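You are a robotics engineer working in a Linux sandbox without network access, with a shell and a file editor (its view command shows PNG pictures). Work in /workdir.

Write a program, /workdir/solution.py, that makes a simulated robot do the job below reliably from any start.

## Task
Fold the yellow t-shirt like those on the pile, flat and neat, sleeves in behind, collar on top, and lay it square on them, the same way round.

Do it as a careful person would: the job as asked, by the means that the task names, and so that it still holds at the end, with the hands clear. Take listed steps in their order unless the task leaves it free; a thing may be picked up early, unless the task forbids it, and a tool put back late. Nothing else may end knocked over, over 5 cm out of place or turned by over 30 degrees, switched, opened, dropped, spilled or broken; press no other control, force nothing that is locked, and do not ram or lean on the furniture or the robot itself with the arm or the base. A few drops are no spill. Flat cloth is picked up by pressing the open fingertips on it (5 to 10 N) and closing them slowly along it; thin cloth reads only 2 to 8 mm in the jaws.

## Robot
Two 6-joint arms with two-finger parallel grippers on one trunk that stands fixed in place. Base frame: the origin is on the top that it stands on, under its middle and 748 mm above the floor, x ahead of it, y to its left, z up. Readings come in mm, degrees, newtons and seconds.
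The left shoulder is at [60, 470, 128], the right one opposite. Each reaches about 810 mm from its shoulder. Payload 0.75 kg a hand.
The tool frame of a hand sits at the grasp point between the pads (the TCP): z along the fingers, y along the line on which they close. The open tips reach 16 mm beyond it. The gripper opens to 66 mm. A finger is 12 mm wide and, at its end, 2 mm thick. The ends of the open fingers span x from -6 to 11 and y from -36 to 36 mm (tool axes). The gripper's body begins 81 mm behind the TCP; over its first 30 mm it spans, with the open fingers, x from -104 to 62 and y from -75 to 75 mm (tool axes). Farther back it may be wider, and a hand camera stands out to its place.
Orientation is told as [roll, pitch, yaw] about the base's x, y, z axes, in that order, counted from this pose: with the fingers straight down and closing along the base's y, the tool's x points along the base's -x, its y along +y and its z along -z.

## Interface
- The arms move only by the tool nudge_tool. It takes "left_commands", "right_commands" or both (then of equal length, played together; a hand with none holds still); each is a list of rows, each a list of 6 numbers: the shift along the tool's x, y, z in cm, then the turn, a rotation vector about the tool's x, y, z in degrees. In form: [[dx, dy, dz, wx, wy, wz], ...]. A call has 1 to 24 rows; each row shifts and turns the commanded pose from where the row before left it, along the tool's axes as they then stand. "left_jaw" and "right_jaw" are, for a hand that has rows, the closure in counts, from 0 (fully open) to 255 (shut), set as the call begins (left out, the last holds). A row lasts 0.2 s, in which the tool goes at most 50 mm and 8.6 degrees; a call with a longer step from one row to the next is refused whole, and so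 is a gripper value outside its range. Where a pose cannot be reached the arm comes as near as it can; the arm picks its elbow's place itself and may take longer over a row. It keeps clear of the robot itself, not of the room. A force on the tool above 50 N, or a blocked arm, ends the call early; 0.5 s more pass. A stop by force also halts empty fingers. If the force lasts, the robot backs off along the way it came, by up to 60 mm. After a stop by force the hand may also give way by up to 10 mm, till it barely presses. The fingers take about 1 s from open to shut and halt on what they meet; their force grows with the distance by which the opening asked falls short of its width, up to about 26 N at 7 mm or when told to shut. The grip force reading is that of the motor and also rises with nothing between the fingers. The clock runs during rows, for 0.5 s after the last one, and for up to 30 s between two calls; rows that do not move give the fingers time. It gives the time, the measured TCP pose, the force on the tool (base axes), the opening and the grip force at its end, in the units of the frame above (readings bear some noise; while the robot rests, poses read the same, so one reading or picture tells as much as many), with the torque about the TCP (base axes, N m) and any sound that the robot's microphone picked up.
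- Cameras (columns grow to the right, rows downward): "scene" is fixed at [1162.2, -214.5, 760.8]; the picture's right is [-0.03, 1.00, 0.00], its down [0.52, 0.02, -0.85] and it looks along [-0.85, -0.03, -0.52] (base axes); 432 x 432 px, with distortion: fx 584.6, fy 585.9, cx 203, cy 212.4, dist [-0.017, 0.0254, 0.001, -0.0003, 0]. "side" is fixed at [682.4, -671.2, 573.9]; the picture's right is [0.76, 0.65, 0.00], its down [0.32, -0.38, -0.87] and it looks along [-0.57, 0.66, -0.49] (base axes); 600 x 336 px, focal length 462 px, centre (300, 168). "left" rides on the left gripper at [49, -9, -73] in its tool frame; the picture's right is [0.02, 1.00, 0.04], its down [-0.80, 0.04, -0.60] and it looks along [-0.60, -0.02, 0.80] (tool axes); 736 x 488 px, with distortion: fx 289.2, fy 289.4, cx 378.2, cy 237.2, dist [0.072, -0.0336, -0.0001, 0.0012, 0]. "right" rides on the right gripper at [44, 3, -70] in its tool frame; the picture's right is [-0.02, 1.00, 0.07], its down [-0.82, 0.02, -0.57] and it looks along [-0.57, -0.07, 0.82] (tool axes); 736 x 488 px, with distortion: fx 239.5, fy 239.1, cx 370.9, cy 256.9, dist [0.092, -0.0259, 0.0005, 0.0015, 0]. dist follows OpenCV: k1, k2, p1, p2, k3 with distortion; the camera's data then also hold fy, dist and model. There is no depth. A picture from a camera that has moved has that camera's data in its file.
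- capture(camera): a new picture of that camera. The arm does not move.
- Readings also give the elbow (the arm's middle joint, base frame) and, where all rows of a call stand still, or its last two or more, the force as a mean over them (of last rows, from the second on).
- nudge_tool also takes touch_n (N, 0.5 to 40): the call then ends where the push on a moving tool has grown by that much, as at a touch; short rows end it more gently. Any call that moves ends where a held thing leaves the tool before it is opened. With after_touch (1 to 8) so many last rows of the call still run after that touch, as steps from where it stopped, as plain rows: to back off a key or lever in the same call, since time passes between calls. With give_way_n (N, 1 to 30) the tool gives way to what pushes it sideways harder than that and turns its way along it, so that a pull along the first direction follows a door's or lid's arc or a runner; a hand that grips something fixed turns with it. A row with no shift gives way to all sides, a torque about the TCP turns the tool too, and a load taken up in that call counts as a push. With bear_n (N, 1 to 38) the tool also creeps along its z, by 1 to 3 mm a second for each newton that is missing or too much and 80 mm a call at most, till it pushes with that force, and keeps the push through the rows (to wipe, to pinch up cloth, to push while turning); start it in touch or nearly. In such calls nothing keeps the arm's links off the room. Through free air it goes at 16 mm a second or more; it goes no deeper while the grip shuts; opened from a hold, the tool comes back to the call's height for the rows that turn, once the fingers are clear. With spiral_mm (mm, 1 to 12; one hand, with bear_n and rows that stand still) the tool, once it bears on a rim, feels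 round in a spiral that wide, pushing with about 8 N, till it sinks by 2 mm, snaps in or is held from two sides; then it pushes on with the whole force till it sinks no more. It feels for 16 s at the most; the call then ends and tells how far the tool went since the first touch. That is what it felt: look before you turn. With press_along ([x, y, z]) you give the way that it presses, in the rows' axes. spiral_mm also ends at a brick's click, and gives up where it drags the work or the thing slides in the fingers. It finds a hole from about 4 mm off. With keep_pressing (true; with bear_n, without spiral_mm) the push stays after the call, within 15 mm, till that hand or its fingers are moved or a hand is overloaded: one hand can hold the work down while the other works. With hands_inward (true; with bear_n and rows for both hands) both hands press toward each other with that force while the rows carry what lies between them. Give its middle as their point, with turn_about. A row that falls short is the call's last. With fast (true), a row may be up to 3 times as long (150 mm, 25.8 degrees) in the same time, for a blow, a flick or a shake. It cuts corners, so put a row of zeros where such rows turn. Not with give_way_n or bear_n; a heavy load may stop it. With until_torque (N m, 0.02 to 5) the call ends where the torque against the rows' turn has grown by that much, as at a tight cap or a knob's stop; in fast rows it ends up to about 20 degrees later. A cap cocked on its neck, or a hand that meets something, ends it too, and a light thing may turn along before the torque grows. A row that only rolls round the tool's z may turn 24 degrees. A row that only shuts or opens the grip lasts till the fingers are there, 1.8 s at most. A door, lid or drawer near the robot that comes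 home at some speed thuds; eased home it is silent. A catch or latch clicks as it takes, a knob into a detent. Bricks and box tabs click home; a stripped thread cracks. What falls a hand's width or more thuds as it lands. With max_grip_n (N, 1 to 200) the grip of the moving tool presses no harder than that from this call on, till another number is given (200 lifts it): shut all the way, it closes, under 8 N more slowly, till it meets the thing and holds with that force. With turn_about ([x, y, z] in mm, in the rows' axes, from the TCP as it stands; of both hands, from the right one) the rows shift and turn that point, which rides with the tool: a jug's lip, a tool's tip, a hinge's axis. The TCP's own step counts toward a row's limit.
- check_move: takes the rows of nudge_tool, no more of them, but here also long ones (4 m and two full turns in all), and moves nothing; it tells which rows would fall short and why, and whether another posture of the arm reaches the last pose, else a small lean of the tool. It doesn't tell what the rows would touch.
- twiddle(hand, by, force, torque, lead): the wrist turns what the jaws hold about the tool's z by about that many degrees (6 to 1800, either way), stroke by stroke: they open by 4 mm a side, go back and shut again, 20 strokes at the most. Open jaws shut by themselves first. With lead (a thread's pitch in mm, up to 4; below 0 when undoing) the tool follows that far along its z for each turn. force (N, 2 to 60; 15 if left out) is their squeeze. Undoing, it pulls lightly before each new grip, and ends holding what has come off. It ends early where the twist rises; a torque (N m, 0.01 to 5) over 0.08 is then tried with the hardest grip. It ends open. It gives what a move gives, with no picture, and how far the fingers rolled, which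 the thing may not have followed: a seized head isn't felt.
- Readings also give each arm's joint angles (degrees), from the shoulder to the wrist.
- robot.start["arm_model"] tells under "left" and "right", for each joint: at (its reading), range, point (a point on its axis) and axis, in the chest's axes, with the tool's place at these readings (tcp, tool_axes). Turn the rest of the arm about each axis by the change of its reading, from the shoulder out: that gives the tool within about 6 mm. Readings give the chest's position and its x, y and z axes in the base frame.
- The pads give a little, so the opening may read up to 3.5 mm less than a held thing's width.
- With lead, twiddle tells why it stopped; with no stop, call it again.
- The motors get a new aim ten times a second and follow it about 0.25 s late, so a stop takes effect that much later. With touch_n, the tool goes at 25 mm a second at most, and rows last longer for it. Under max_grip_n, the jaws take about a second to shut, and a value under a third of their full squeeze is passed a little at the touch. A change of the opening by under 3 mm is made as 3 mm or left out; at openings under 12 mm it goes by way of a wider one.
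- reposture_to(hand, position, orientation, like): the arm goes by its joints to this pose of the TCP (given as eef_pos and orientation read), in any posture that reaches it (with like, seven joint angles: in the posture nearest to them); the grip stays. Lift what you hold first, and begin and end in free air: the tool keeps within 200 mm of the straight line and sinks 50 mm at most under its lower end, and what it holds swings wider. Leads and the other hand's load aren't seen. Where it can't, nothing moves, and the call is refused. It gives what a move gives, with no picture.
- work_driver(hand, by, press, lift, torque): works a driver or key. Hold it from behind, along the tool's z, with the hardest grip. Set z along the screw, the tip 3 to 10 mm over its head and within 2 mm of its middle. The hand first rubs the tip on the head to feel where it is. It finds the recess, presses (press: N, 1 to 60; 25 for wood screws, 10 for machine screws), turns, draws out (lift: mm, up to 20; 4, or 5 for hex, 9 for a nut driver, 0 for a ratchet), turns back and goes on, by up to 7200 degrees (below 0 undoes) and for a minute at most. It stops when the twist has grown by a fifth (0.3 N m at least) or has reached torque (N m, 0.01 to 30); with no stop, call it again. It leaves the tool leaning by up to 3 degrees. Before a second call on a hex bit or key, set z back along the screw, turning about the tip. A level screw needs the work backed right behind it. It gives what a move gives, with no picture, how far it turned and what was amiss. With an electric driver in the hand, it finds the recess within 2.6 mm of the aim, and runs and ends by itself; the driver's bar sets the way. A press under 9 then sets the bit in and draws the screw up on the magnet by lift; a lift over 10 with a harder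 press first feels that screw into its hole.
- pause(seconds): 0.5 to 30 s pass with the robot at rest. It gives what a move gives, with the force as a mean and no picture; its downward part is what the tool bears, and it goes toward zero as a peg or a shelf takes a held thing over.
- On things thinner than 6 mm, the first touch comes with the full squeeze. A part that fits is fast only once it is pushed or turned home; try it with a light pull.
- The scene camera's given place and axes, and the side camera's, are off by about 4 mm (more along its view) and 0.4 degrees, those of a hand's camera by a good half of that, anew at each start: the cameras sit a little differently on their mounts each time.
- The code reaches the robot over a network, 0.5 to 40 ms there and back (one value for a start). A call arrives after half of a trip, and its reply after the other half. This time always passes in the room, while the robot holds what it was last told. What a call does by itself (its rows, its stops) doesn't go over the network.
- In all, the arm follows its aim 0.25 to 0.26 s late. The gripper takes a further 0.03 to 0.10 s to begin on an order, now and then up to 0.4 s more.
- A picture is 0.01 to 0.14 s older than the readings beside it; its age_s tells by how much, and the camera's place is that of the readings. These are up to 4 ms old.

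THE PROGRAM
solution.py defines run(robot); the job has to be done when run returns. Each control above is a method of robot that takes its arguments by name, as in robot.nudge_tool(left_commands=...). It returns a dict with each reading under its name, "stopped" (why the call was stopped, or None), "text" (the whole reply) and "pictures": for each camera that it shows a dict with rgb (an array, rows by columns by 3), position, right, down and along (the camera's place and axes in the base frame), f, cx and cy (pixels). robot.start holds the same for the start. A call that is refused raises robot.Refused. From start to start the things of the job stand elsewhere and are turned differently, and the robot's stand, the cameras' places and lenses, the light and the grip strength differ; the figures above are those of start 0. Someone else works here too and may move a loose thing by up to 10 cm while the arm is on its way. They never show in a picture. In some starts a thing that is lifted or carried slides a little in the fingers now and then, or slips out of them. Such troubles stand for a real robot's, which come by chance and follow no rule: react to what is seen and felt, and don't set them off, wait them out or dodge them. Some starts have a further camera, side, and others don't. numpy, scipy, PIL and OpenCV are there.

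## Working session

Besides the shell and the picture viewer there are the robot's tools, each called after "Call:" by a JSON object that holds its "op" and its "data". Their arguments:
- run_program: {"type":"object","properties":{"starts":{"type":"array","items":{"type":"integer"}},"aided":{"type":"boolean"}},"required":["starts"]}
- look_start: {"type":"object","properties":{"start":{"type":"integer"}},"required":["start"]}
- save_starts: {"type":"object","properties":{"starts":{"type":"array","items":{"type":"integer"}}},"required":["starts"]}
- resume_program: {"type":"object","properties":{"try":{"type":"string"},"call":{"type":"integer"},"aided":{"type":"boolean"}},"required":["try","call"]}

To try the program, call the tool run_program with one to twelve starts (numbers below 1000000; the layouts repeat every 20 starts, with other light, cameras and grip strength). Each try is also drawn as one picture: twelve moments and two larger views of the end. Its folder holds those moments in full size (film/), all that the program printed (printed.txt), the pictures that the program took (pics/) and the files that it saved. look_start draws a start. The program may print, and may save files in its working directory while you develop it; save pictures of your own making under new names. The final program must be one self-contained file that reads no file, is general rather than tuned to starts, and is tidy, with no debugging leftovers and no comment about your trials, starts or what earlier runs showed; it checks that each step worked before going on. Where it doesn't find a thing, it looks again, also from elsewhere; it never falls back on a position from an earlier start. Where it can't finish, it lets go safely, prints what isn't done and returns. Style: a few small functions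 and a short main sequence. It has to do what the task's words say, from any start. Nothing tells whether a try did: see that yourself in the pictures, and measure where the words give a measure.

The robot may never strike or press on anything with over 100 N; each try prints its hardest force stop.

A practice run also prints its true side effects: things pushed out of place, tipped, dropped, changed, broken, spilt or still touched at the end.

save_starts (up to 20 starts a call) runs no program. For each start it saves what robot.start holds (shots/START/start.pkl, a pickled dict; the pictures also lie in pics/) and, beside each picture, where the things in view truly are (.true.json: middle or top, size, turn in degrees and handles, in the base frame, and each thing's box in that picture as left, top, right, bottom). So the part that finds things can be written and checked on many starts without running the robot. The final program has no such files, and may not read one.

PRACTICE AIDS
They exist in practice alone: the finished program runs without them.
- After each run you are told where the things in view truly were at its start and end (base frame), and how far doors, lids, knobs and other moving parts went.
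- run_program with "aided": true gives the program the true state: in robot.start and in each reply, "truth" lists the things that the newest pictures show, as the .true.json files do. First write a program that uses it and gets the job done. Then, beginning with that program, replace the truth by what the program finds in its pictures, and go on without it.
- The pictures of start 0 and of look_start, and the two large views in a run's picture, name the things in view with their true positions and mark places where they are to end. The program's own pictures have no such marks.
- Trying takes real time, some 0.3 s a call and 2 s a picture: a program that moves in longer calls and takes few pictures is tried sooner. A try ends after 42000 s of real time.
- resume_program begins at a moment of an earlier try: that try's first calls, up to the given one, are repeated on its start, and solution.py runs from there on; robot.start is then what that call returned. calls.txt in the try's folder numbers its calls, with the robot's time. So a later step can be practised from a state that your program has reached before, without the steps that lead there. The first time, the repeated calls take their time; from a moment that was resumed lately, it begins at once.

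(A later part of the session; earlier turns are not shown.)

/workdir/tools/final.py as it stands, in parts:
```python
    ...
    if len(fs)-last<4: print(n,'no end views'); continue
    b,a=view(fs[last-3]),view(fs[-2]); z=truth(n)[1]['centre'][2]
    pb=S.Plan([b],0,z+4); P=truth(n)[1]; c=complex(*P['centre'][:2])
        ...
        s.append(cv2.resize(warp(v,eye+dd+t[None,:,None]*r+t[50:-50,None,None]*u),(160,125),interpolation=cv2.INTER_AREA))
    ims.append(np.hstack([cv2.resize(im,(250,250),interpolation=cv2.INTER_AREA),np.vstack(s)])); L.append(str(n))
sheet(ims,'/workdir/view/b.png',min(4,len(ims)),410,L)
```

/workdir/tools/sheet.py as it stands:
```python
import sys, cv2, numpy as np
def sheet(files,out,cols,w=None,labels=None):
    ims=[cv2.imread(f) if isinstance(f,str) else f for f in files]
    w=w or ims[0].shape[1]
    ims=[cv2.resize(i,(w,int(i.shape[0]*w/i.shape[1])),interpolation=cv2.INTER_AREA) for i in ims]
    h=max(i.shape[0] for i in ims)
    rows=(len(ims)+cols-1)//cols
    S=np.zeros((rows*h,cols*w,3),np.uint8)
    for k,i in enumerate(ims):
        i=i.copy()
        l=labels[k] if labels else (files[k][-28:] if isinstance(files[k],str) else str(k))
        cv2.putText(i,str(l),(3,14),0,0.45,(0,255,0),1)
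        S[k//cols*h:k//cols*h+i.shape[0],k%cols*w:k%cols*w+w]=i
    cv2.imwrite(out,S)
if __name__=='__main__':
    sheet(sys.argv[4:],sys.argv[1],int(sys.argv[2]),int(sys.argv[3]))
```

View /workdir/view/a.png

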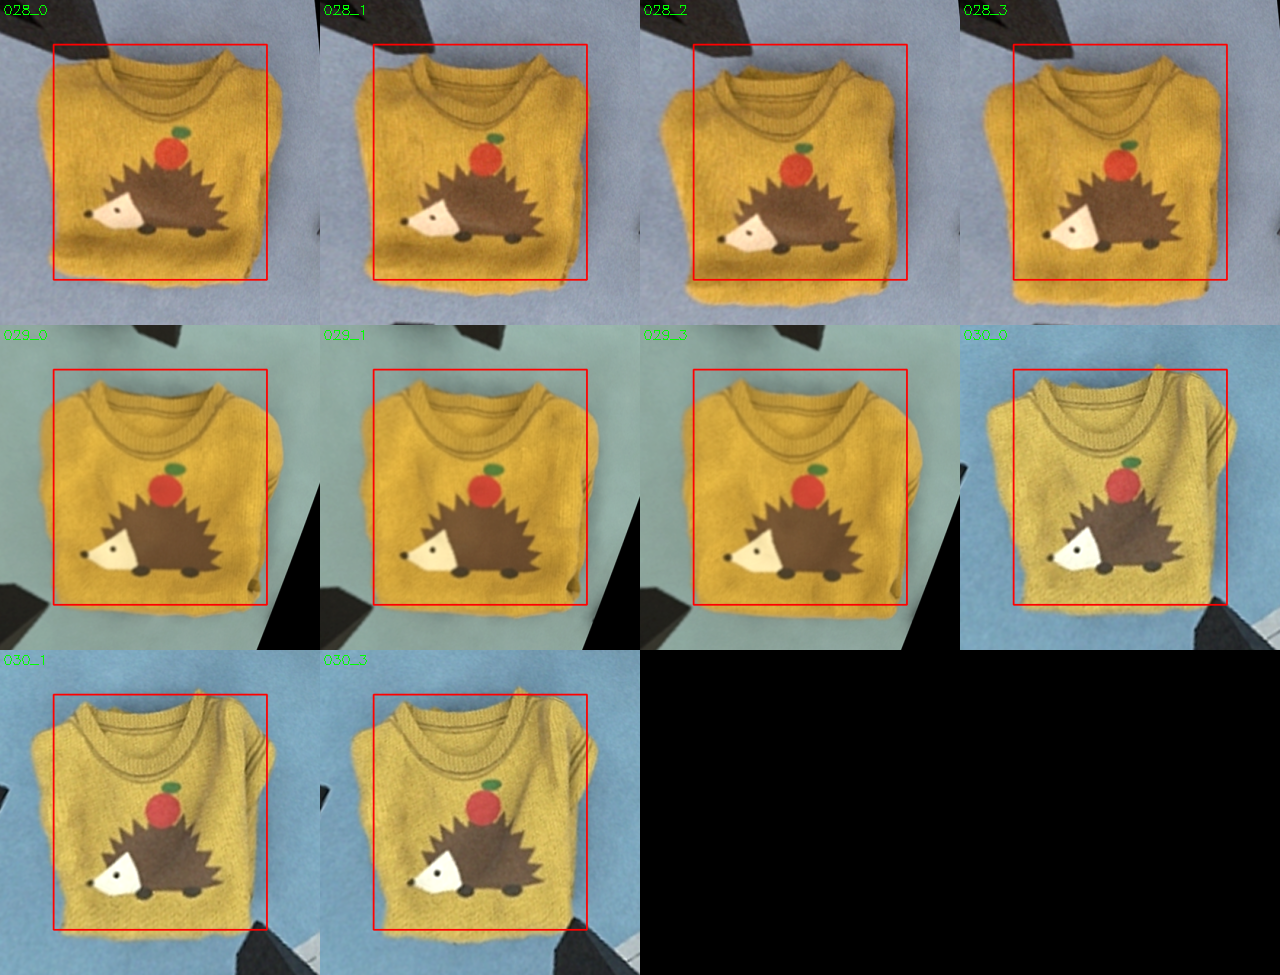

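```bash
cd /workdir && sed 's/view(fs\[last-3\]),view(fs\[-2\])/view(fs[last-2]),view(fs[-1])/; s/min(4,len(ims)),410/6,260/; s/np.hstack(\[cv2.resize(im,(250,250),interpolation=cv2.INTER_AREA),np.vstack(s)\])/cv2.resize(im,(260,260),interpolation=cv2.INTER_AREA)/' tools/final.py > tools/final3.py && python3 tools/final3.py 063,064 | cut -d' ' -f1-20 | sed 's/ widths.*//'; cmp solution.py /tmp/solution_063.py && echo "final file unchanged"
```

```text
1513 size 181 x 193 vs pile +13 x +6 edges c +5 f +1 l -6 r +19
1514 size 174 x 193 vs pile +6 x +8 edges c +14 f -6 l +7 r +0
1515 size 169 x 203 vs pile -3 x +13 edges c +3 f +10 l -8 r +4
1516 size 190 x 204 vs pile +18 x +15 edges c +5 f +9 l +6 r +12
1517 size 186 x 204 vs pile +16 x +18 edges c +7 f +11 l +16 r +0
1518 size 178 x 208 vs pile +5 x +18 edges c +11 f +6 l -6 r +11
1519 size 175 x 203 vs pile +1 x +14 edges c +17 f -2 l +3 r -2
1520 size 169 x 196 vs pile -2 x +5 edges c +0 f +4 l -2 r +0
1521 size 171 x 196 vs pile +0 x +5 edges c +0 f +5 l +1 r -1
1522 size 200 x 212 vs pile +23 x +10 edges c +11 f -1 l +17 r +6
1523 size 176 x 196 vs pile +6 x +10 edges c +12 f -2 l +0 r +6
1524 size 175 x 209 vs pile +1 x +17 edges c +11 f +6 l +2 r -1
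1525 size 173 x 204 vs pile +2 x +17 edges c +5 f +12 l +4 r -2
1526 size 196 x 202 vs pile +22 x +16 edges c +8 f +8 l +10 r +12
1528 size 177 x 198 vs pile +8 x +10 edges c +7 f +3 l -6 r +14
1529 size 166 x 196 vs pile -1 x +10 edges c +10 f +0 l +3 r -4
1530 size 175 x 205 vs pile -2 x +11 edges c +17 f -6 l -1 r -1
1531 size 178 x 197 vs pile +6 x +8 edges c +10 f -2 l +7 r -1
1532 size 168 x 191 vs pile -2 x +7 edges c +4 f +2 l -7 r +5
1533 size 199 x 199 vs pile +28 x +10 edges c +0 f +10 l +0 r +27
1534 size 163 x 198 vs pile -5 x +15 edges c +19 f -4 l -4 r +0
1535 size 184 x 200 vs pile +11 x +10 edges c +6 f +4 l +5 r +6
1536 size 180 x 206 vs pile +7 x +15 edges c +5 f +9 l +0 r +6
1537 size 174 x 200 vs pile +5 x +17 edges c +9 f +8 l +5 r +0
final file unchanged
```

View /workdir/view/b.png

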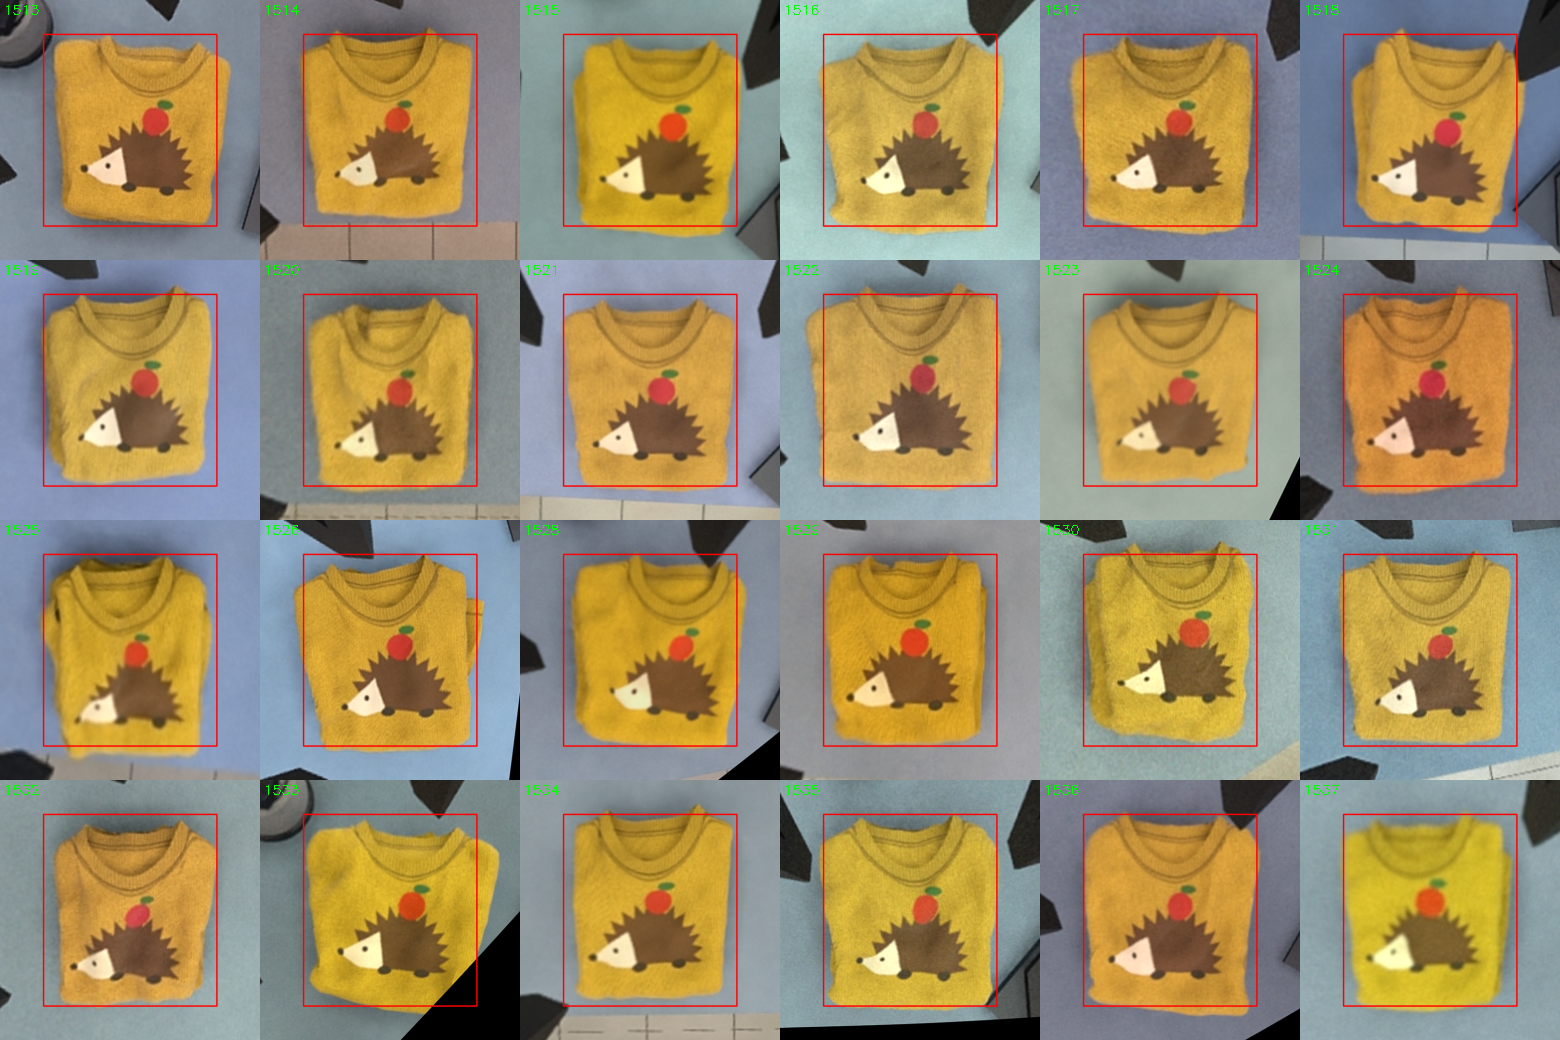

